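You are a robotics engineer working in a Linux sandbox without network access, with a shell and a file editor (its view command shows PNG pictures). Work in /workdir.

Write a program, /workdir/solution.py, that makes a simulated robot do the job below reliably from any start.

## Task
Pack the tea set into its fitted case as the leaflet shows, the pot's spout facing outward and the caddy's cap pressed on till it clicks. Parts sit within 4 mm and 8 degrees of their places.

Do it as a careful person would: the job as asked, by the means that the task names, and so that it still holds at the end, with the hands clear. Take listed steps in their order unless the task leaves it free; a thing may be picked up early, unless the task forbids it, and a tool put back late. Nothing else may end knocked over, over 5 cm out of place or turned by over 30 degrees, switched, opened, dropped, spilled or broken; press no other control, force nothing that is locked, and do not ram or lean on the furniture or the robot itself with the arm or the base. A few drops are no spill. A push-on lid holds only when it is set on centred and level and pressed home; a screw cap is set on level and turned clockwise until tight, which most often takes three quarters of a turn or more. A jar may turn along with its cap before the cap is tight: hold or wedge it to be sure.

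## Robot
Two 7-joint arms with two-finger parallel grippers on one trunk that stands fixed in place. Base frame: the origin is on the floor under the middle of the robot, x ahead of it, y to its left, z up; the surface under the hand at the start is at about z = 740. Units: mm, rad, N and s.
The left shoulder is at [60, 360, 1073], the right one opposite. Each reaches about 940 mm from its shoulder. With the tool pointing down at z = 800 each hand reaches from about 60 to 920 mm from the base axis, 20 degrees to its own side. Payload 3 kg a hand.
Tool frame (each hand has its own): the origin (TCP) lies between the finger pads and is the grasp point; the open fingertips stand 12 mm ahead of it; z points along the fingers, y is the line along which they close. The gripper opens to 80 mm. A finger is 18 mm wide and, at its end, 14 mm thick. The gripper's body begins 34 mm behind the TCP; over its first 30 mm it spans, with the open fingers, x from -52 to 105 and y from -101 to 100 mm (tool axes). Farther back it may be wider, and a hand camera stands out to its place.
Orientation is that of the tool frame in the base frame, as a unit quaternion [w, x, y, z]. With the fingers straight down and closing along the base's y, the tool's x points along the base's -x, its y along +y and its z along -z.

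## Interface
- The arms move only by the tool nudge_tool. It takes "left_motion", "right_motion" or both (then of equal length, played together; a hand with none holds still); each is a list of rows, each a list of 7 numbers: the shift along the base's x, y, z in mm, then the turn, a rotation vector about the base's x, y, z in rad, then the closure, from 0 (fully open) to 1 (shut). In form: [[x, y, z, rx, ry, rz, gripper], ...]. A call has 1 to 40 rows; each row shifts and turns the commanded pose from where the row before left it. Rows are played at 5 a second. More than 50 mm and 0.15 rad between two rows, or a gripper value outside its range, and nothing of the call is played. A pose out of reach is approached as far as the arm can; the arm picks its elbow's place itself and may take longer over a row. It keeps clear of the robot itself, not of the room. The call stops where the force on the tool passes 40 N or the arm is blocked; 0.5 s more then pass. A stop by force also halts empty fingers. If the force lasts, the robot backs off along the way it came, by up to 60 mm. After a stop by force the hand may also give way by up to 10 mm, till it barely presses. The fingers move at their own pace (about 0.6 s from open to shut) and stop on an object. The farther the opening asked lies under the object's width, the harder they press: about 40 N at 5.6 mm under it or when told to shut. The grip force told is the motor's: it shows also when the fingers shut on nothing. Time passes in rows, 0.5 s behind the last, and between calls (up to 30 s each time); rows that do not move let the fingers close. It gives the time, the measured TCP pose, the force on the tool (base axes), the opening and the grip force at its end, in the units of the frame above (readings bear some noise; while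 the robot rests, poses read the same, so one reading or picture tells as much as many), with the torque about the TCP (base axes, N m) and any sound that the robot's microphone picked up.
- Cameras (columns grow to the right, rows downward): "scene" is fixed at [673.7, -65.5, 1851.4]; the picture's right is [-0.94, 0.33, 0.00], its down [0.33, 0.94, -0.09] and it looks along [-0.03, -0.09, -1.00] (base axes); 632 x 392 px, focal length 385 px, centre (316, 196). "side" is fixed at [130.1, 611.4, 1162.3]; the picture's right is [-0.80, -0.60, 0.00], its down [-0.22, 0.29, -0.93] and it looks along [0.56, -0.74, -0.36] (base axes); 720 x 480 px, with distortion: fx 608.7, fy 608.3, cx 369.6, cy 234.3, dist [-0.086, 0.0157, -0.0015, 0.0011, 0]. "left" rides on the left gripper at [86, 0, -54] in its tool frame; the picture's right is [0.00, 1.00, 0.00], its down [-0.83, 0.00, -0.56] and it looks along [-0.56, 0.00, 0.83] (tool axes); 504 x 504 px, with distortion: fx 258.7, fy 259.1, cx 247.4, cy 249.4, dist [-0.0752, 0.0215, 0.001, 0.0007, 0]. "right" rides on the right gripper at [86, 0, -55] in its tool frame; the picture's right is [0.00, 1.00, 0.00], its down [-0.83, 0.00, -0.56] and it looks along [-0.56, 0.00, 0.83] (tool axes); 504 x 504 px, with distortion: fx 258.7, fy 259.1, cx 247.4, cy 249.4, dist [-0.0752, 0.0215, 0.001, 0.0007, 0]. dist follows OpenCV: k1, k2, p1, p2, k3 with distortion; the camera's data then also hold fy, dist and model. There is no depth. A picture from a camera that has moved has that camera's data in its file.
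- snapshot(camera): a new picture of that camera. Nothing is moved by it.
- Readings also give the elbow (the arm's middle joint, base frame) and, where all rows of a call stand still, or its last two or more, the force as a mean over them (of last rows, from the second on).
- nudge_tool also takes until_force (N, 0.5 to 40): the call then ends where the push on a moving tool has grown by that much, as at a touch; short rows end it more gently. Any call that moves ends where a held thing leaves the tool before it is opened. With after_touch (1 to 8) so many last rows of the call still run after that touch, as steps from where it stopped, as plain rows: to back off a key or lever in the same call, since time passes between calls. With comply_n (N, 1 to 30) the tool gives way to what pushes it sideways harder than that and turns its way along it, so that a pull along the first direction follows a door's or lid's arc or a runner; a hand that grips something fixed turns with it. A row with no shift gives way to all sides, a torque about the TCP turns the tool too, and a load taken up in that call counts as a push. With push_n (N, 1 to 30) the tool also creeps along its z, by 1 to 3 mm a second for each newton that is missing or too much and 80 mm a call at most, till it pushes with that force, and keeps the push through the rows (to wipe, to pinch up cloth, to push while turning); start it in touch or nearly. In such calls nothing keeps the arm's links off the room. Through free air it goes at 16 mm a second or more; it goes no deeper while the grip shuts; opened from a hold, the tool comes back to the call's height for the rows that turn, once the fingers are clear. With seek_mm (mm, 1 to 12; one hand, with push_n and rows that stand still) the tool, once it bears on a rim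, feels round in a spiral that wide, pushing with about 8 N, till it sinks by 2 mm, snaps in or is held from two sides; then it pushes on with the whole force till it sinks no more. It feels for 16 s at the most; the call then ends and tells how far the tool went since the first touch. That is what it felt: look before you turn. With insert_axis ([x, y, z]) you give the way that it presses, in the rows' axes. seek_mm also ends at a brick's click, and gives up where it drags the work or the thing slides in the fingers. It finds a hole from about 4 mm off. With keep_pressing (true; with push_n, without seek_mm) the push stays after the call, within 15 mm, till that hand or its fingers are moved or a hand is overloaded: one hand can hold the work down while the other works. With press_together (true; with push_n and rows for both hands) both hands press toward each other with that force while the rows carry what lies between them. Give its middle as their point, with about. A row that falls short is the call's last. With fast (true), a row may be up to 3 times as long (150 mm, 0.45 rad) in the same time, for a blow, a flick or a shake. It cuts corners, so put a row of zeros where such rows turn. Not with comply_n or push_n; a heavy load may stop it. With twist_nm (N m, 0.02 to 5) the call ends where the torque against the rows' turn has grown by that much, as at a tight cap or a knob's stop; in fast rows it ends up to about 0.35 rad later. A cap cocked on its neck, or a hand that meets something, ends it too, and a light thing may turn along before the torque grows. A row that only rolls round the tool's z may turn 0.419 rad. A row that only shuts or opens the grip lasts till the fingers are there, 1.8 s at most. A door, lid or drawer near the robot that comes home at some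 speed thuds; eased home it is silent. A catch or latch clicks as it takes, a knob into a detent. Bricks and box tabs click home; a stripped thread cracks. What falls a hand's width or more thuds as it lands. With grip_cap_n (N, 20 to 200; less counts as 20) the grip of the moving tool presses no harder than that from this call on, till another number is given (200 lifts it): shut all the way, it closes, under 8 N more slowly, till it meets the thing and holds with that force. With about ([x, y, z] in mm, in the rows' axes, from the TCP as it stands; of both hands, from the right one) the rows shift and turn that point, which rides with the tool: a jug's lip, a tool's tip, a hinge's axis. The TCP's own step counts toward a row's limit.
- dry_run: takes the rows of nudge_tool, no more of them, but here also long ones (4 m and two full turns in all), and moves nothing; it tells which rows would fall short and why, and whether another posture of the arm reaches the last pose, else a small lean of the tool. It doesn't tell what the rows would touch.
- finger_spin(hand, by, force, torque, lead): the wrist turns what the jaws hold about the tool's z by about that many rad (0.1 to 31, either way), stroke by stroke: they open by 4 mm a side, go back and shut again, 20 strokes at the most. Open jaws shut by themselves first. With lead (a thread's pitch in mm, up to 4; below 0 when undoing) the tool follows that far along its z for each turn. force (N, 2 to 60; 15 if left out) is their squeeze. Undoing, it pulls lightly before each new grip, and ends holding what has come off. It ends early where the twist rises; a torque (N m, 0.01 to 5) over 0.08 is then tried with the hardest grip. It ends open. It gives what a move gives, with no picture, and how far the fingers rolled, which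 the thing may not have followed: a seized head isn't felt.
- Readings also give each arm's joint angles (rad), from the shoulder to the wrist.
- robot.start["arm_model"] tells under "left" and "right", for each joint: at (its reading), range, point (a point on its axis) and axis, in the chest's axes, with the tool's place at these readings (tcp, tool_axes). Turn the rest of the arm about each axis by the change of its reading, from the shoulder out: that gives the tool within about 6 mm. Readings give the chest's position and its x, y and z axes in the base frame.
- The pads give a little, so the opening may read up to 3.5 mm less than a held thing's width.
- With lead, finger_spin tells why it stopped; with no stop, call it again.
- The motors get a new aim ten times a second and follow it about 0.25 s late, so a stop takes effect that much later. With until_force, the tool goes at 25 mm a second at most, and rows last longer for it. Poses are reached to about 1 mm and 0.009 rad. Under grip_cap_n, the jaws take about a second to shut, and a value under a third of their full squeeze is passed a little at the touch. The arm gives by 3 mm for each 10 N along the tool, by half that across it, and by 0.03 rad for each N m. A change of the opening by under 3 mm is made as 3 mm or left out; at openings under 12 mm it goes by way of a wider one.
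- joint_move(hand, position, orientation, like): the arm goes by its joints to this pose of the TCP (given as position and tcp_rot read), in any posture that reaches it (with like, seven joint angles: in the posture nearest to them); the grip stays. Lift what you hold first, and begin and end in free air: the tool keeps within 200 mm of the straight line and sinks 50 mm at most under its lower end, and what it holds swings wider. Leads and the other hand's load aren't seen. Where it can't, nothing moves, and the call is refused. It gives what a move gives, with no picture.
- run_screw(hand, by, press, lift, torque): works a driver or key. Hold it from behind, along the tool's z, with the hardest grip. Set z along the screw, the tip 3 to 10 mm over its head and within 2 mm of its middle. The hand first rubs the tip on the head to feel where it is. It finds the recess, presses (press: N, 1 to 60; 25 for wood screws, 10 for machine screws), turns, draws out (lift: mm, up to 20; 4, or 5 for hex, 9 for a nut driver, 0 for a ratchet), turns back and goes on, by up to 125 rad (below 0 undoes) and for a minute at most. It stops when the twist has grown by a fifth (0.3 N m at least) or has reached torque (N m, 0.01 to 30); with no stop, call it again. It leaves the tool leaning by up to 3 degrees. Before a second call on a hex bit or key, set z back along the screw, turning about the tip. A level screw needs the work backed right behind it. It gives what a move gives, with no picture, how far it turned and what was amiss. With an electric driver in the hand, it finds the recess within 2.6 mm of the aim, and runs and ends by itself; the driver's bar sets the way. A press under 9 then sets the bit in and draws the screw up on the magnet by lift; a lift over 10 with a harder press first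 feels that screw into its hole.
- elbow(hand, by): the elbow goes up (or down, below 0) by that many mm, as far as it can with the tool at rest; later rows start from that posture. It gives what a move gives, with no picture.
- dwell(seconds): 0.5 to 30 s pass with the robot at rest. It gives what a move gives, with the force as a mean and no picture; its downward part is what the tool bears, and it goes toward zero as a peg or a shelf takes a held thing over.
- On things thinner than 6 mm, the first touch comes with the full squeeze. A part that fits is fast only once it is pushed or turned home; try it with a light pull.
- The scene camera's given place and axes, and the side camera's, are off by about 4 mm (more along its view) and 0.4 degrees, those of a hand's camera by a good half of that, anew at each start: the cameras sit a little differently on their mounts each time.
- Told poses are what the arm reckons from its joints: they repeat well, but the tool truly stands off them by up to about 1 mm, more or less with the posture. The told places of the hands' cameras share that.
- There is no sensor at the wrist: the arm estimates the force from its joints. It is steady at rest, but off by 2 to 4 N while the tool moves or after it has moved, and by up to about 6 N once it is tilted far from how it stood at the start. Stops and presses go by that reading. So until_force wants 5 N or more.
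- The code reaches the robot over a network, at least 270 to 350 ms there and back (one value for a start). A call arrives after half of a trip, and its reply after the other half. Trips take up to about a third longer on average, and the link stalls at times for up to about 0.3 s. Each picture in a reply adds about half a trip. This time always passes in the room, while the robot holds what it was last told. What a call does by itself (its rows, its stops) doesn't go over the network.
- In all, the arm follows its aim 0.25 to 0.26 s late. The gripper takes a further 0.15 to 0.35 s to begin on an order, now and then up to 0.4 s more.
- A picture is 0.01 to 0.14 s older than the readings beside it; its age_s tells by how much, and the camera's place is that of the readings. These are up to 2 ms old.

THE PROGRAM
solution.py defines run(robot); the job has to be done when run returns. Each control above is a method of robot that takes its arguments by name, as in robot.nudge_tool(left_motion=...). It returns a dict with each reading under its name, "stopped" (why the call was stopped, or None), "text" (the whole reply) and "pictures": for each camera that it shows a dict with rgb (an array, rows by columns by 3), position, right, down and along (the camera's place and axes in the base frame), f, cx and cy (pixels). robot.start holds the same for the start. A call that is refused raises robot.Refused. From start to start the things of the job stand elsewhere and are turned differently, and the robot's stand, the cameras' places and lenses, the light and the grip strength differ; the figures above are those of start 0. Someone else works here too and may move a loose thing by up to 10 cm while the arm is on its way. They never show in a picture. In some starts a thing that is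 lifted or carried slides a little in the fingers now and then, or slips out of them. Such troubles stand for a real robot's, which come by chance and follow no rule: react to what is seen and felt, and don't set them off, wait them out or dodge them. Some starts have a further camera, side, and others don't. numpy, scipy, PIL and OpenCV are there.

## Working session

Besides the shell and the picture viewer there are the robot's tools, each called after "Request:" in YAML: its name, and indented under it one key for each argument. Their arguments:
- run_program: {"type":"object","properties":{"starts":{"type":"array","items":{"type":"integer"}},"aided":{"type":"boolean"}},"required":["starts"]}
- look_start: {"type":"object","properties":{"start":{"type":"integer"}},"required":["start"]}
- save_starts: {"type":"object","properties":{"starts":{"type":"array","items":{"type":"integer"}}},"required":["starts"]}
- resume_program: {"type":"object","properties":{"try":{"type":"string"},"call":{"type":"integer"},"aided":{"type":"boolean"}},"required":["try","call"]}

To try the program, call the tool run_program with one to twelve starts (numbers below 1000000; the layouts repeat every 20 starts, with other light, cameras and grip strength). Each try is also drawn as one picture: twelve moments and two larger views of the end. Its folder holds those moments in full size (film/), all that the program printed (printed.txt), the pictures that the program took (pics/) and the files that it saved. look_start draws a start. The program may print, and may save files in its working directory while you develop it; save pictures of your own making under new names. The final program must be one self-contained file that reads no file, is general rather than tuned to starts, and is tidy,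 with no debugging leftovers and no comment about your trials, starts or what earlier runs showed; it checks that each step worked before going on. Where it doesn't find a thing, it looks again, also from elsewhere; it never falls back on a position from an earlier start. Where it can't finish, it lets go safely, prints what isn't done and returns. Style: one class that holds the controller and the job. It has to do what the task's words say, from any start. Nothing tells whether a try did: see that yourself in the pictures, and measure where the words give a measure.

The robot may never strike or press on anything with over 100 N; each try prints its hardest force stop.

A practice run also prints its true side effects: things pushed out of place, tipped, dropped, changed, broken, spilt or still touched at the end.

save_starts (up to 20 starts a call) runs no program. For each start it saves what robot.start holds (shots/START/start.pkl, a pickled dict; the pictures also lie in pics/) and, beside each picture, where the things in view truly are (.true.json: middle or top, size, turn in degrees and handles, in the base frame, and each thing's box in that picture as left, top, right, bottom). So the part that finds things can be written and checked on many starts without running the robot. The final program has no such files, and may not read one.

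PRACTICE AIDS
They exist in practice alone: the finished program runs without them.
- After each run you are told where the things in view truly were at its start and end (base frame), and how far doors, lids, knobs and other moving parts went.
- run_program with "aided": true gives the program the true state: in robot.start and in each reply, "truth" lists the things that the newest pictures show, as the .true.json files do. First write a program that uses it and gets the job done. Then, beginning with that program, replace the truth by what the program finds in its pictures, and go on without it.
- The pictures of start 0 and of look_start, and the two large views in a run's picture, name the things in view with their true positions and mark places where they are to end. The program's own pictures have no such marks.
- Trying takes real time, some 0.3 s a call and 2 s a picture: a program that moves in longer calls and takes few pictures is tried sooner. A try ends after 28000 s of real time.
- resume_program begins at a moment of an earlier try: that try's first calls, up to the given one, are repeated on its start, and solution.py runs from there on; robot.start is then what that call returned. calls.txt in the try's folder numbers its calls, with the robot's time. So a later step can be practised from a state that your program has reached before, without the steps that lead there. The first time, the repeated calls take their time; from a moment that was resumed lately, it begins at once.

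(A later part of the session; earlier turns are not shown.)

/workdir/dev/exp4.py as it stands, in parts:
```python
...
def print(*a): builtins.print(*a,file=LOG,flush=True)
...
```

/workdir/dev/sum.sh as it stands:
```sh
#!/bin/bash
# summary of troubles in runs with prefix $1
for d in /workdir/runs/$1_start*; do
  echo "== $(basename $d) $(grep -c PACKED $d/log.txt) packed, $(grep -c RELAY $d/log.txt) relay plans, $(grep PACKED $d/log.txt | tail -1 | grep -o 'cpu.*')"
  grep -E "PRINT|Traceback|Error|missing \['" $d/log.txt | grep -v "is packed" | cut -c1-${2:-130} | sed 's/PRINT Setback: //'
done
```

Request:
run_program:
  starts: [42,43,44,45,46,47,48,49,50,54,55,59]
  aided: true

```text
start 42: the program ran to its end; ended at 1204 s after 616 calls; force stops 0; side effects: none; picture: runs/028_start42/film.png
truly, at the start (base frame, mm): small clay pot middle [660.0, 245.0, 775.0], turned -82.0 degrees; steel infuser middle [709.0, 369.0, 768.0], turned -139.0 degrees; clay pot lid middle [578.0, 200.0, 761.0], turned -90.0 degrees; pale green serving jug middle [683.0, -223.0, 778.0], turned 92.0 degrees; bamboo sieve middle [585.0, -375.0, 760.0], turned -90.0 degrees; blue tea caddy middle [671.0, -412.0, 779.0], turned -108.0 degrees; pale green tasting cup middle [575.0, 290.0, 767.0], turned -90.0 degrees; pale green tasting cup middle [583.0, 393.0, 767.0], turned 119.0 degrees; pale green tasting cup middle [580.0, -205.0, 767.0], turned -90.0 degrees; pale green tasting cup middle [585.0, -290.0, 767.0], turned -90.0 degrees; square bamboo saucer middle [495.0, 205.0, 753.0], turned -96.0 degrees; square bamboo saucer middle [490.0, 290.0, 753.0], turned -92.0 degrees; square bamboo saucer middle [378.0, 400.0, 744.0], turned 3.0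 degrees; square bamboo saucer middle [495.0, -205.0, 753.0], turned -84.0 degrees; bamboo tongs middle [371.0, -355.0, 747.0], turned -79.0 degrees; bamboo pot brush middle [472.0, -330.0, 756.0], turned -90.0 degrees
truly, at the end (base frame, mm): small clay pot middle [625.0, 74.0, 785.0], turned -90.0 degrees; steel infuser middle [625.0, 74.0, 800.0], turned -148.0 degrees; clay pot lid middle [625.0, 74.0, 824.0], turned -92.0 degrees; pale green serving jug middle [625.0, -28.0, 788.0], turned -89.0 degrees; bamboo sieve middle [624.0, -28.0, 815.0], turned -96.0 degrees; blue tea caddy middle [624.0, -100.0, 789.0], turned -101.0 degrees; pale green tasting cup middle [554.0, 102.0, 777.0], turned -82.0 degrees; pale green tasting cup middle [554.0, 102.0, 787.0], turned 124.0 degrees; pale green tasting cup middle [554.0, 36.0, 777.0], turned -89.0 degrees; pale green tasting cup middle [554.0, 36.0, 787.0], turned -82.0 degrees; square bamboo saucer middle [554.0, -68.0, 779.0], turned 0.0 degrees; square bamboo saucer middle [553.0, -68.0, 787.0], turned -90.0 degrees; square bamboo saucer middle [554.0, -68.0, 771.0], turned 0.0 degrees; square bamboo saucer middle [553.0, -68.0, 763.0], turned -180.0 degrees; bamboo tongs middle [496.0, 69.0, 782.0], turned -87.0 degrees; bamboo pot brush middle [497.0, -70.0, 782.0], turned -91.0 degrees
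The tea set is packed.

start 43: the program ran to its end; ended at 1140 s after 606 calls; force stops 0; side effects: none; picture: runs/028_start43/film.png
truly, at the start (base frame, mm): small clay pot middle [660.0, 195.0, 775.0], turned -82.0 degrees; steel infuser middle [670.0, 325.0, 768.0], turned -90.0 degrees; clay pot lid middle [578.0, 150.0, 761.0], turned -90.0 degrees; pale green serving jug middle [665.0, -255.0, 778.0], turned -90.0 degrees; bamboo sieve middle [652.0, -446.0, 760.0], turned -92.0 degrees; blue tea caddy middle [468.0, -379.0, 779.0], turned -103.0 degrees; pale green tasting cup middle [575.0, 240.0, 767.0], turned -90.0 degrees; pale green tasting cup middle [612.0, 339.0, 767.0], turned 92.0 degrees; pale green tasting cup middle [580.0, -255.0, 767.0], turned -90.0 degrees; pale green tasting cup middle [585.0, -340.0, 767.0], turned -90.0 degrees; square bamboo saucer middle [495.0, 155.0, 753.0], turned -96.0 degrees; square bamboo saucer middle [490.0, 240.0, 753.0], turned -92.0 degrees; square bamboo saucer middle [341.0, 346.0, 744.0], turned 78.0 degrees; square bamboo saucer middle [495.0, -255.0, 753.0], turned -84.0 degrees; bamboo tongs middle [520.0, -527.0, 747.0], turned -15.0 degrees; bamboo pot brush middle [531.0, -380.0, 756.0], turned -93.0 degrees
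truly, at the end (base frame, mm): small clay pot middle [624.0, 24.0, 785.0], turned -90.0 degrees; steel infuser middle [624.0, 24.0, 800.0], turned -111.0 degrees; clay pot lid middle [623.0, 23.0, 824.0], turned -89.0 degrees; pale green serving jug middle [625.0, -78.0, 788.0], turned -92.0 degrees; bamboo sieve middle [624.0, -77.0, 815.0], turned -103.0 degrees; blue tea caddy middle [625.0, -150.0, 789.0], turned -88.0 degrees; pale green tasting cup middle [554.0, 51.0, 777.0], turned -100.0 degrees; pale green tasting cup middle [554.0, 52.0, 787.0], turned 74.0 degrees; pale green tasting cup middle [554.0, -14.0, 777.0], turned -93.0 degrees; pale green tasting cup middle [553.0, -14.0, 787.0], turned -75.0 degrees; square bamboo saucer middle [554.0, -118.0, 763.0], turned 179.0 degrees; square bamboo saucer middle [554.0, -118.0, 771.0], turned -90.0 degrees; square bamboo saucer middle [554.0, -117.0, 787.0], turned 90.0 degrees; square bamboo saucer middle [553.0, -118.0, 779.0], turned -180.0 degrees; bamboo tongs middle [496.0, 18.0, 782.0], turned -90.0 degrees; bamboo pot brush middle [496.0, -120.0, 782.0], turned -90.0 degrees
The tea set is packed.

start 44: the program ran to its end; ended at 1161 s after 593 calls; force stops 0; side effects: none; picture: runs/028_start44/film.png
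truly, at the start (base frame, mm): small clay pot middle [710.0, 145.0, 775.0], turned -82.0 degrees; steel infuser middle [739.0, 292.0, 768.0], turned 103.0 degrees; clay pot lid middle [628.0, 100.0, 761.0], turned -90.0 degrees; pale green serving jug middle [715.0, -305.0, 778.0], turned -90.0 degrees; bamboo sieve middle [635.0, -475.0, 760.0], turned -90.0 degrees; blue tea caddy middle [716.0, -538.0, 775.0], turned -72.0 degrees; pale green tasting cup middle [625.0, 190.0, 767.0], turned -90.0 degrees; pale green tasting cup middle [635.0, 313.0, 767.0], turned 111.0 degrees; pale green tasting cup middle [630.0, -305.0, 767.0], turned -90.0 degrees; pale green tasting cup middle [580.0, -376.0, 767.0], turned 177.0 degrees; square bamboo saucer middle [545.0, 105.0, 753.0], turned -96.0 degrees; square bamboo saucer middle [349.0, 259.0, 744.0], turned 166.0 degrees; square bamboo saucer middle [545.0, 275.0, 753.0], turned -88.0 degrees; square bamboo saucer middle [545.0, -305.0, 753.0], turned -84.0 degrees; bamboo tongs middle [595.0, -602.0, 747.0], turned 142.0 degrees; bamboo pot brush middle [522.0, -430.0, 756.0], turned -90.0 degrees
truly, at the end (base frame, mm): small clay pot middle [676.0, -26.0, 785.0], turned -90.0 degrees; steel infuser middle [677.0, -26.0, 800.0], turned 108.0 degrees; clay pot lid middle [677.0, -27.0, 824.0], turned -88.0 degrees; pale green serving jug middle [675.0, -128.0, 788.0], turned -89.0 degrees; bamboo sieve middle [674.0, -128.0, 815.0], turned -89.0 degrees; blue tea caddy middle [676.0, -200.0, 789.0], turned -74.0 degrees; pale green tasting cup middle [604.0, 1.0, 777.0], turned -103.0 degrees; pale green tasting cup middle [604.0, 2.0, 787.0], turned 98.0 degrees; pale green tasting cup middle [604.0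, -64.0, 777.0], turned -86.0 degrees; pale green tasting cup middle [604.0, -65.0, 787.0], turned -173.0 degrees; square bamboo saucer middle [604.0, -168.0, 763.0], turned -180.0 degrees; square bamboo saucer middle [604.0, -168.0, 787.0], turned 90.0 degrees; square bamboo saucer middle [604.0, -169.0, 779.0], turned -90.0 degrees; square bamboo saucer middle [604.0, -168.0, 771.0], turned -180.0 degrees; bamboo tongs middle [547.0, -32.0, 782.0], turned -90.0 degrees; bamboo pot brush middle [546.0, -170.0, 782.0], turned -90.0 degrees
The tea set is packed.

start 45: the program ran to its end; ended at 1473 s after 722 calls; force stops 0; side effects: none; picture: runs/028_start45/film.png
truly, at the start (base frame, mm): small clay pot middle [681.0, 255.0, 775.0], turned -158.0 degrees; steel infuser middle [677.0, 342.0, 768.0], turned -116.0 degrees; clay pot lid middle [578.0, 200.0, 761.0], turned -90.0 degrees; pale green serving jug middle [665.0, -205.0, 778.0], turned -90.0 degrees; bamboo sieve middle [576.0, -432.0, 756.0], turned -51.0 degrees; blue tea caddy middle [727.0, -423.0, 775.0], turned 134.0 degrees; pale green tasting cup middle [575.0, 290.0, 767.0], turned -90.0 degrees; pale green tasting cup middle [584.0, 416.0, 767.0], turned 37.0 degrees; pale green tasting cup middle [580.0, -205.0, 767.0], turned -90.0 degrees; pale green tasting cup middle [585.0, -290.0, 767.0], turned -90.0 degrees; square bamboo saucer middle [495.0, 205.0, 753.0], turned -96.0 degrees; square bamboo saucer middle [336.0, 380.0, 744.0], turned 145.0 degrees; square bamboo saucer middle [495.0, 375.0, 753.0], turned -88.0 degrees; square bamboo saucer middle [495.0, -205.0, 753.0], turned -84.0 degrees; bamboo tongs middle [515.0, -331.0, 756.0], turned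 -90.0 degrees; bamboo pot brush middle [472.0, -330.0, 756.0], turned -90.0 degrees
truly, at the end (base frame, mm): small clay pot middle [625.0, 75.0, 785.0], turned -90.0 degrees; steel infuser middle [625.0, 75.0, 800.0], turned -112.0 degrees; clay pot lid middle [625.0, 74.0, 824.0], turned -91.0 degrees; pale green serving jug middle [624.0, -28.0, 788.0], turned -96.0 degrees; bamboo sieve middle [624.0, -28.0, 815.0], turned -81.0 degrees; blue tea caddy middle [624.0, -101.0, 789.0], turned -169.0 degrees; pale green tasting cup middle [555.0, 101.0, 777.0], turned -74.0 degrees; pale green tasting cup middle [554.0, 101.0, 787.0], turned 15.0 degrees; pale green tasting cup middle [555.0, 36.0, 777.0], turned -85.0 degrees; pale green tasting cup middle [555.0, 36.0, 787.0], turned -82.0 degrees; square bamboo saucer middle [554.0, -68.0, 779.0], turned -1.0 degrees; square bamboo saucer middle [554.0, -68.0, 771.0], turned 90.0 degrees; square bamboo saucer middle [554.0, -68.0, 787.0], turned -90.0 degrees; square bamboo saucer middle [553.0, -67.0, 763.0], turned 180.0 degrees; bamboo tongs middle [497.0, 68.0, 782.0], turned -90.0 degrees; bamboo pot brush middle [498.0, -70.0, 782.0], turned -89.0 degrees
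The tea set is packed.

start 46: the program ran to its end; ended at 1290 s after 634 calls; force stops 0; side effects: none; picture: runs/028_start46/film.png
truly, at the start (base frame, mm): small clay pot middle [680.0, 178.0, 775.0], turned -25.0 degrees; steel infuser middle [743.0, 282.0, 759.0], turned -123.0 degrees; clay pot lid middle [578.0, 100.0, 761.0], turned -90.0 degrees; pale green serving jug middle [665.0, -305.0, 778.0], turned -90.0 degrees; bamboo sieve middle [606.0, -509.0, 760.0], turned -95.0 degrees; blue tea caddy middle [682.0, -510.0, 779.0], turned -161.0 degrees; pale green tasting cup middle [575.0, 190.0, 767.0], turned -90.0 degrees; pale green tasting cup middle [598.0, 355.0, 759.0], turned 169.0 degrees; pale green tasting cup middle [580.0, -305.0, 767.0], turned -90.0 degrees; pale green tasting cup middle [585.0, -390.0, 767.0], turned -90.0 degrees; square bamboo saucer middle [495.0, 105.0, 753.0], turned -96.0 degrees; square bamboo saucer middle [334.0, 291.0, 744.0], turned 57.0 degrees; square bamboo saucer middle [501.0, 290.0, 753.0], turned -6.0 degrees; square bamboo saucer middle [495.0, -305.0, 753.0], turned -84.0 degrees; bamboo tongs middle [515.0, -431.0, 756.0], turned -90.0 degrees; bamboo pot brush middle [472.0, -430.0, 756.0], turned -90.0 degrees
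truly, at the end (base frame, mm): small clay pot middle [625.0, -25.0, 785.0], turned -90.0 degrees; steel infuser middle [625.0, -25.0, 800.0], turned -127.0 degrees; clay pot lid middle [625.0, -26.0, 824.0], turned -88.0 degrees; pale green serving jug middle [624.0, -128.0, 788.0], turned -90.0 degrees; bamboo sieve middle [624.0, -128.0, 815.0], turned -93.0 degrees; blue tea caddy middle [626.0, -199.0, 789.0], turned -163.0 degrees; pale green tasting cup middle [554.0, 2.0, 777.0], turned -92.0 degrees; pale green tasting cup middle [554.0, -64.0, 787.0], turned 11.0 degrees; pale green tasting cup middle [553.0, -63.0, 777.0], turned -79.0 degrees; pale green tasting cup middle [553.0, 2.0, 787.0], turned -81.0 degrees; square bamboo saucer middle [553.0, -169.0, 763.0], turned -180.0 degrees; square bamboo saucer middle [553.0, -167.0, 787.0], turned -1.0 degrees; square bamboo saucer middle [553.0, -169.0, 779.0], turned 0.0 degrees; square bamboo saucer middle [553.0, -168.0, 771.0], turned 180.0 degrees; bamboo tongs middle [497.0, -32.0, 782.0], turned -90.0 degrees; bamboo pot brush middle [498.0, -169.0, 782.0], turned -89.0 degrees
The tea set is packed.

start 47: the program ran to its end; ended at 1322 s after 631 calls; force stops 0; side effects: none; picture: runs/028_start47/film.png
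truly, at the start (base frame, mm): small clay pot middle [678.0, 174.0, 775.0], turned 81.0 degrees; steel infuser middle [682.0, 405.0, 759.0], turned 10.0 degrees; clay pot lid middle [578.0, 150.0, 761.0], turned -90.0 degrees; pale green serving jug middle [665.0, -255.0, 778.0], turned -90.0 degrees; bamboo sieve middle [585.0, -425.0, 760.0], turned -90.0 degrees; blue tea caddy middle [670.0, -425.0, 779.0], turned -90.0 degrees; pale green tasting cup middle [575.0, 240.0, 767.0], turned -90.0 degrees; pale green tasting cup middle [585.0, 325.0, 767.0], turned -90.0 degrees; pale green tasting cup middle [580.0, -255.0, 767.0], turned -90.0 degrees; pale green tasting cup middle [585.0, -340.0, 767.0], turned -90.0 degrees; square bamboo saucer middle [495.0, 155.0, 753.0], turned -96.0 degrees; square bamboo saucer middle [490.0, 240.0, 753.0], turned -92.0 degrees; square bamboo saucer middle [469.0, 348.0, 753.0], turned 137.0 degrees; square bamboo saucer middle [495.0, -255.0, 753.0], turned -84.0 degrees; bamboo tongs middle [515.0, -381.0, 756.0], turned -90.0 degrees; bamboo pot brush middle [472.0, -380.0, 756.0], turned -90.0 degrees
truly, at the end (base frame, mm): small clay pot middle [625.0, 25.0, 785.0], turned -90.0 degrees; steel infuser middle [625.0, 26.0, 800.0], turned 50.0 degrees; clay pot lid middle [626.0, 25.0, 824.0], turned -89.0 degrees; pale green serving jug middle [625.0, -78.0, 788.0], turned -89.0 degrees; bamboo sieve middle [624.0, -79.0, 815.0], turned -86.0 degrees; blue tea caddy middle [625.0, -151.0, 789.0], turned -87.0 degrees; pale green tasting cup middle [554.0, 52.0, 777.0], turned -94.0 degrees; pale green tasting cup middle [554.0, -13.0, 787.0], turned -97.0 degrees; pale green tasting cup middle [554.0, -14.0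, 777.0], turned -86.0 degrees; pale green tasting cup middle [555.0, 52.0, 787.0], turned -85.0 degrees; square bamboo saucer middle [554.0, -118.0, 779.0], turned -180.0 degrees; square bamboo saucer middle [554.0, -118.0, 787.0], turned -90.0 degrees; square bamboo saucer middle [553.0, -119.0, 771.0], turned -180.0 degrees; square bamboo saucer middle [554.0, -118.0, 763.0], turned 180.0 degrees; bamboo tongs middle [497.0, 18.0, 782.0], turned -89.0 degrees; bamboo pot brush middle [497.0, -120.0, 782.0], turned -89.0 degrees
The tea set is packed.

start 48: the program ran to its end; ended at 1168 s after 578 calls; force stops 0; side effects: none; picture: runs/028_start48/film.png
truly, at the start (base frame, mm): small clay pot middle [750.0, 253.0, 775.0], turned 69.0 degrees; steel infuser middle [734.0, 387.0, 768.0], turned 124.0 degrees; clay pot lid middle [628.0, 200.0, 761.0], turned -90.0 degrees; pale green serving jug middle [715.0, -205.0, 778.0], turned -90.0 degrees; bamboo sieve middle [635.0, -375.0, 760.0], turned -90.0 degrees; blue tea caddy middle [740.0, -391.0, 779.0], turned -69.0 degrees; pale green tasting cup middle [625.0, 290.0, 767.0], turned -90.0 degrees; pale green tasting cup middle [635.0, 375.0, 767.0], turned -90.0 degrees; pale green tasting cup middle [630.0, -205.0, 767.0], turned -90.0 degrees; pale green tasting cup middle [635.0, -290.0, 767.0], turned -90.0 degrees; square bamboo saucer middle [545.0, 205.0, 753.0], turned -96.0 degrees; square bamboo saucer middle [540.0, 290.0, 753.0], turned -92.0 degrees; square bamboo saucer middle [511.0, 391.0, 753.0], turned -104.0 degrees; square bamboo saucer middle [545.0, -205.0, 753.0], turned -84.0 degrees; bamboo tongs middle [561.0, -451.0, 753.0], turned 94.0 degrees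; bamboo pot brush middle [522.0, -330.0, 756.0], turned -90.0 degrees
truly, at the end (base frame, mm): small clay pot middle [675.0, 74.0, 785.0], turned -90.0 degrees; steel infuser middle [675.0, 74.0, 800.0], turned 129.0 degrees; clay pot lid middle [675.0, 74.0, 824.0], turned -92.0 degrees; pale green serving jug middle [675.0, -28.0, 788.0], turned -90.0 degrees; bamboo sieve middle [674.0, -28.0, 815.0], turned -87.0 degrees; blue tea caddy middle [675.0, -100.0, 789.0], turned -71.0 degrees; pale green tasting cup middle [604.0, 102.0, 777.0], turned -97.0 degrees; pale green tasting cup middle [603.0, 101.0, 787.0], turned -88.0 degrees; pale green tasting cup middle [603.0, 36.0, 777.0], turned -97.0 degrees; pale green tasting cup middle [603.0, 35.0, 787.0], turned -80.0 degrees; square bamboo saucer middle [603.0, -67.0, 787.0], turned 0.0 degrees; square bamboo saucer middle [603.0, -69.0, 771.0], turned -90.0 degrees; square bamboo saucer middle [604.0, -68.0, 763.0], turned -90.0 degrees; square bamboo saucer middle [603.0, -69.0, 779.0], turned 180.0 degrees; bamboo tongs middle [546.0, 68.0, 782.0], turned -89.0 degrees; bamboo pot brush middle [546.0, -69.0, 782.0], turned -90.0 degrees
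The tea set is packed.

start 49: the program ran to its end; ended at 1167 s after 599 calls; force stops 0; side effects: none; picture: runs/028_start49/film.png
truly, at the start (base frame, mm): small clay pot middle [769.0, 127.0, 775.0], turned 179.0 degrees; steel infuser middle [805.0, 219.0, 768.0], turned -18.0 degrees; clay pot lid middle [678.0, 50.0, 761.0], turned -90.0 degrees; pale green serving jug middle [765.0, -355.0, 778.0], turned -90.0 degrees; bamboo sieve middle [706.0, -529.0, 760.0], turned -91.0 degrees; blue tea caddy middle [790.0, -587.0, 775.0], turned -30.0 degrees; pale green tasting cup middle [675.0, 140.0, 767.0], turned -90.0 degrees; pale green tasting cup middle [731.0, 226.0, 767.0], turned -173.0 degrees; pale green tasting cup middle [680.0, -355.0, 767.0], turned -90.0 degrees; pale green tasting cup middle [685.0, -440.0, 767.0], turned -90.0 degrees; square bamboo saucer middle [595.0, 55.0, 753.0], turned -96.0 degrees; square bamboo saucer middle [590.0, 140.0, 753.0], turned -92.0 degrees; square bamboo saucer middle [573.0, 265.0, 753.0], turned -38.0 degrees; square bamboo saucer middle [595.0, -355.0, 753.0], turned -84.0 degrees; bamboo tongs middle [490.0, -560.0, 747.0], turned 148.0 degrees; bamboo pot brush middle [572.0, -480.0, 756.0], turned -90.0 degrees
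truly, at the end (base frame, mm): small clay pot middle [725.0, -75.0, 785.0], turned -89.0 degrees; steel infuser middle [724.0, -73.0, 800.0], turned -22.0 degrees; clay pot lid middle [724.0, -73.0, 824.0], turned -92.0 degrees; pale green serving jug middle [725.0, -178.0, 788.0], turned -90.0 degrees; bamboo sieve middle [725.0, -177.0, 815.0], turned -91.0 degrees; blue tea caddy middle [726.0, -251.0, 789.0], turned -20.0 degrees; pale green tasting cup middle [654.0, -48.0, 787.0], turned -90.0 degrees; pale green tasting cup middle [654.0, -115.0, 787.0], turned -179.0 degrees; pale green tasting cup middle [654.0, -114.0, 777.0], turned -98.0 degrees; pale green tasting cup middle [655.0, -48.0, 777.0], turned -106.0 degrees; square bamboo saucer middle [653.0, -219.0, 763.0], turned -179.0 degrees; square bamboo saucer middle [653.0, -218.0, 779.0], turned 180.0 degrees; square bamboo saucer middle [654.0, -218.0, 787.0], turned -90.0 degrees; square bamboo saucer middle [653.0, -218.0, 771.0], turned 180.0 degrees; bamboo tongs middle [597.0, -82.0, 782.0], turned -90.0 degrees; bamboo pot brush middle [596.0, -220.0, 782.0], turned -90.0 degrees
The tea set is packed.

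start 50: the program ran to its end; ended at 1313 s after 650 calls; force stops 0; side effects: none; picture: runs/028_start50/film.png
truly, at the start (base frame, mm): small clay pot middle [660.0, 295.0, 775.0], turned -82.0 degrees; steel infuser middle [746.0, 442.0, 759.0], turned 88.0 degrees; clay pot lid middle [578.0, 250.0, 761.0], turned -90.0 degrees; pale green serving jug middle [665.0, -155.0, 778.0], turned -90.0 degrees; bamboo sieve middle [599.0, -358.0, 760.0], turned -166.0 degrees; blue tea caddy middle [670.0, -325.0, 779.0], turned -90.0 degrees; pale green tasting cup middle [575.0, 340.0, 767.0], turned -90.0 degrees; pale green tasting cup middle [576.0, 450.0, 767.0], turned 152.0 degrees; pale green tasting cup middle [580.0, -155.0, 767.0], turned -90.0 degrees; pale green tasting cup middle [603.0, -234.0, 767.0], turned -2.0 degrees; square bamboo saucer middle [495.0, 255.0, 753.0], turned -96.0 degrees; square bamboo saucer middle [490.0, 340.0, 753.0], turned -92.0 degrees; square bamboo saucer middle [428.0, 434.0, 749.0], turned 71.0 degrees; square bamboo saucer middle [495.0, -155.0, 753.0], turned -84.0 degrees; bamboo tongs middle [515.0, -281.0, 756.0], turned -90.0 degrees; bamboo pot brush middle [472.0, -280.0, 756.0], turned -90.0 degrees
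truly, at the end (base frame, mm): small clay pot middle [625.0, 124.0, 785.0], turned -90.0 degrees; steel infuser middle [625.0, 124.0, 800.0], turned 25.0 degrees; clay pot lid middle [626.0, 124.0, 824.0], turned -92.0 degrees; pale green serving jug middle [625.0, 23.0, 788.0], turned -90.0 degrees; bamboo sieve middle [626.0, 23.0, 815.0], turned -160.0 degrees; blue tea caddy middle [626.0, -50.0, 789.0], turned -97.0 degrees; pale green tasting cup middle [554.0, 152.0, 777.0], turned -83.0 degrees; pale green tasting cup middle [554.0, 151.0, 787.0], turned 143.0 degrees; pale green tasting cup middle [554.0, 86.0, 777.0], turned -87.0 degrees; pale green tasting cup middle [554.0, 86.0, 787.0], turned -10.0 degrees; square bamboo saucer middle [553.0, -18.0, 779.0], turned 0.0 degrees; square bamboo saucer middle [554.0, -18.0, 763.0], turned -90.0 degrees; square bamboo saucer middle [553.0, -18.0, 787.0], turned 90.0 degrees; square bamboo saucer middle [553.0, -18.0, 771.0], turned 180.0 degrees; bamboo tongs middle [497.0, 117.0, 782.0], turned -90.0 degrees; bamboo pot brush middle [496.0, -20.0, 782.0], turned -91.0 degrees
The tea set is packed.

start 54: the program ran to its end; ended at 1363 s after 671 calls; force stops 0; side effects: none; picture: runs/028_start54/film.png
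truly, at the start (base frame, mm): small clay pot middle [660.0, 145.0, 775.0], turned -82.0 degrees; steel infuser middle [655.0, 242.0, 768.0], turned 122.0 degrees; clay pot lid middle [578.0, 100.0, 761.0], turned -90.0 degrees; pale green serving jug middle [665.0, -305.0, 778.0], turned -90.0 degrees; bamboo sieve middle [592.0, -511.0, 760.0], turned -9.0 degrees; blue tea caddy middle [670.0, -475.0, 779.0], turned -90.0 degrees; pale green tasting cup middle [575.0, 190.0, 767.0], turned -90.0 degrees; pale green tasting cup middle [546.0, 355.0, 759.0], turned 1.0 degrees; pale green tasting cup middle [580.0, -305.0, 767.0], turned -90.0 degrees; pale green tasting cup middle [585.0, -390.0, 767.0], turned -90.0 degrees; square bamboo saucer middle [495.0, 105.0, 753.0], turned -96.0 degrees; square bamboo saucer middle [490.0, 190.0, 753.0], turned -92.0 degrees; square bamboo saucer middle [347.0, 266.0, 744.0], turned 1.0 degrees; square bamboo saucer middle [495.0, -305.0, 753.0], turned -84.0 degrees; bamboo tongs middle [515.0, -431.0, 756.0], turned -90.0 degrees; bamboo pot brush middle [472.0, -430.0, 756.0], turned -90.0 degrees
truly, at the end (base frame, mm): small clay pot middle [624.0, -25.0, 785.0], turned -90.0 degrees; steel infuser middle [625.0, -25.0, 800.0], turned 124.0 degrees; clay pot lid middle [625.0, -25.0, 824.0], turned -87.0 degrees; pale green serving jug middle [625.0, -128.0, 788.0], turned -90.0 degrees; bamboo sieve middle [625.0, -128.0, 815.0], turned -99.0 degrees; blue tea caddy middle [626.0, -200.0, 789.0], turned -96.0 degrees; pale green tasting cup middle [554.0, 2.0, 777.0], turned -95.0 degrees; pale green tasting cup middle [555.0, -65.0, 787.0], turned -133.0 degrees; pale green tasting cup middle [554.0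, 2.0, 787.0], turned -84.0 degrees; pale green tasting cup middle [554.0, -64.0, 777.0], turned -77.0 degrees; square bamboo saucer middle [554.0, -169.0, 787.0], turned -180.0 degrees; square bamboo saucer middle [555.0, -168.0, 779.0], turned 180.0 degrees; square bamboo saucer middle [554.0, -168.0, 771.0], turned -90.0 degrees; square bamboo saucer middle [554.0, -168.0, 763.0], turned -179.0 degrees; bamboo tongs middle [498.0, -31.0, 782.0], turned -91.0 degrees; bamboo pot brush middle [496.0, -170.0, 782.0], turned -90.0 degrees
The tea set is packed.

start 55: the program ran to its end; ended at 1208 s after 629 calls; force stops 0; side effects: none; picture: runs/028_start55/film.png
truly, at the start (base frame, mm): small clay pot middle [760.0, 195.0, 775.0], turned -82.0 degrees; steel infuser middle [755.0, 363.0, 768.0], turned 33.0 degrees; clay pot lid middle [678.0, 150.0, 761.0], turned -90.0 degrees; pale green serving jug middle [765.0, -255.0, 778.0], turned -90.0 degrees; bamboo sieve middle [693.0, -467.0, 760.0], turned 6.0 degrees; blue tea caddy middle [779.0, -460.0, 779.0], turned -57.0 degrees; pale green tasting cup middle [675.0, 240.0, 767.0], turned -90.0 degrees; pale green tasting cup middle [749.0, 291.0, 767.0], turned -6.0 degrees; pale green tasting cup middle [680.0, -255.0, 767.0], turned -90.0 degrees; pale green tasting cup middle [627.0, -354.0, 767.0], turned 72.0 degrees; square bamboo saucer middle [595.0, 155.0, 753.0], turned -96.0 degrees; square bamboo saucer middle [590.0, 240.0, 753.0], turned -92.0 degrees; square bamboo saucer middle [595.0, 325.0, 753.0], turned -88.0 degrees; square bamboo saucer middle [595.0, -255.0, 753.0], turned -84.0 degrees; bamboo tongs middle [546.0, -468.0, 756.0], turned -3.0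 degrees; bamboo pot brush middle [572.0, -380.0, 756.0], turned -90.0 degrees
truly, at the end (base frame, mm): small clay pot middle [725.0, 24.0, 785.0], turned -90.0 degrees; steel infuser middle [725.0, 24.0, 800.0], turned 40.0 degrees; clay pot lid middle [725.0, 24.0, 824.0], turned -90.0 degrees; pale green serving jug middle [725.0, -78.0, 788.0], turned -92.0 degrees; bamboo sieve middle [725.0, -78.0, 815.0], turned 9.0 degrees; blue tea caddy middle [724.0, -151.0, 789.0], turned -46.0 degrees; pale green tasting cup middle [654.0, 52.0, 777.0], turned -85.0 degrees; pale green tasting cup middle [653.0, 52.0, 787.0], turned -12.0 degrees; pale green tasting cup middle [655.0, -14.0, 777.0], turned -86.0 degrees; pale green tasting cup middle [654.0, -15.0, 787.0], turned 89.0 degrees; square bamboo saucer middle [653.0, -118.0, 771.0], turned 179.0 degrees; square bamboo saucer middle [654.0, -118.0, 787.0], turned -180.0 degrees; square bamboo saucer middle [653.0, -118.0, 779.0], turned -90.0 degrees; square bamboo saucer middle [653.0, -118.0, 763.0], turned -180.0 degrees; bamboo tongs middle [597.0, 18.0, 782.0], turned -90.0 degrees; bamboo pot brush middle [597.0, -120.0, 782.0], turned -89.0 degrees
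The tea set is packed.

start 59: the program ran to its end; ended at 3031 s after 1550 calls; force stops 0; side effects: ts caddy on the floor; picture: runs/028_start59/film.png
truly, at the start (base frame, mm): small clay pot middle [730.0, 173.0, 775.0], turned 173.0 degrees; steel infuser middle [701.0, 316.0, 768.0], turned -5.0 degrees; clay pot lid middle [628.0, 100.0, 761.0], turned -90.0 degrees; pale green serving jug middle [724.0, -317.0, 778.0], turned -52.0 degrees; bamboo sieve middle [749.0, -486.0, 760.0], turned -97.0 degrees; blue tea caddy middle [509.0, -423.0, 779.0], turned -109.0 degrees; pale green tasting cup middle [625.0, 190.0, 767.0], turned -90.0 degrees; pale green tasting cup middle [615.0, 279.0, 767.0], turned 20.0 degrees; pale green tasting cup middle [630.0, -305.0, 767.0], turned -90.0 degrees; pale green tasting cup middle [635.0, -390.0, 767.0], turned -90.0 degrees; square bamboo saucer middle [545.0, 105.0, 753.0], turned -96.0 degrees; square bamboo saucer middle [540.0, 190.0, 753.0], turned -92.0 degrees; square bamboo saucer middle [479.0, 270.0, 749.0], turned 21.0 degrees; square bamboo saucer middle [545.0, -305.0, 753.0], turned -84.0 degrees; bamboo tongs middle [565.0, -431.0, 756.0], turned -90.0 degrees; bamboo pot brush middle [606.0, -531.0, 747.0], turned -1.0 degrees
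truly, at the end (base frame, mm): small clay pot middle [730.0, 173.0, 775.0], turned 173.0 degrees; steel infuser middle [701.0, 316.0, 768.0], turned -5.0 degrees; clay pot lid middle [628.0, 100.0, 761.0], turned -90.0 degrees; pale green serving jug middle [724.0, -317.0, 778.0], turned -52.0 degrees; bamboo sieve middle [749.0, -486.0, 760.0], turned -97.0 degrees; blue tea caddy middle [-883.0, -1259.0, 30.0], turned -4.0 degrees; pale green tasting cup middle [625.0, 190.0, 767.0], turned -90.0 degrees; pale green tasting cup middle [615.0, 279.0, 767.0], turned 20.0 degrees; pale green tasting cup middle [630.0, -305.0, 767.0], turned -90.0 degrees; pale green tasting cup middle [635.0, -390.0, 767.0], turned -90.0 degrees; square bamboo saucer middle [545.0, 105.0, 753.0], turned -96.0 degrees; square bamboo saucer middle [540.0, 190.0, 753.0], turned -92.0 degrees; square bamboo saucer middle [479.0, 270.0, 749.0], turned 21.0 degrees; square bamboo saucer middle [545.0, -305.0, 753.0], turned -84.0 degrees; bamboo tongs middle [565.0, -431.0, 756.0], turned -90.0 degrees; bamboo pot brush middle [606.0, -531.0, 747.0], turned -1.0 degrees
Not packed: caddy, jug, pot, sieve, infuser, lid, cap, cup, cup, cup, cup, saucer, saucer, saucer, saucer, tongs, brush.
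```

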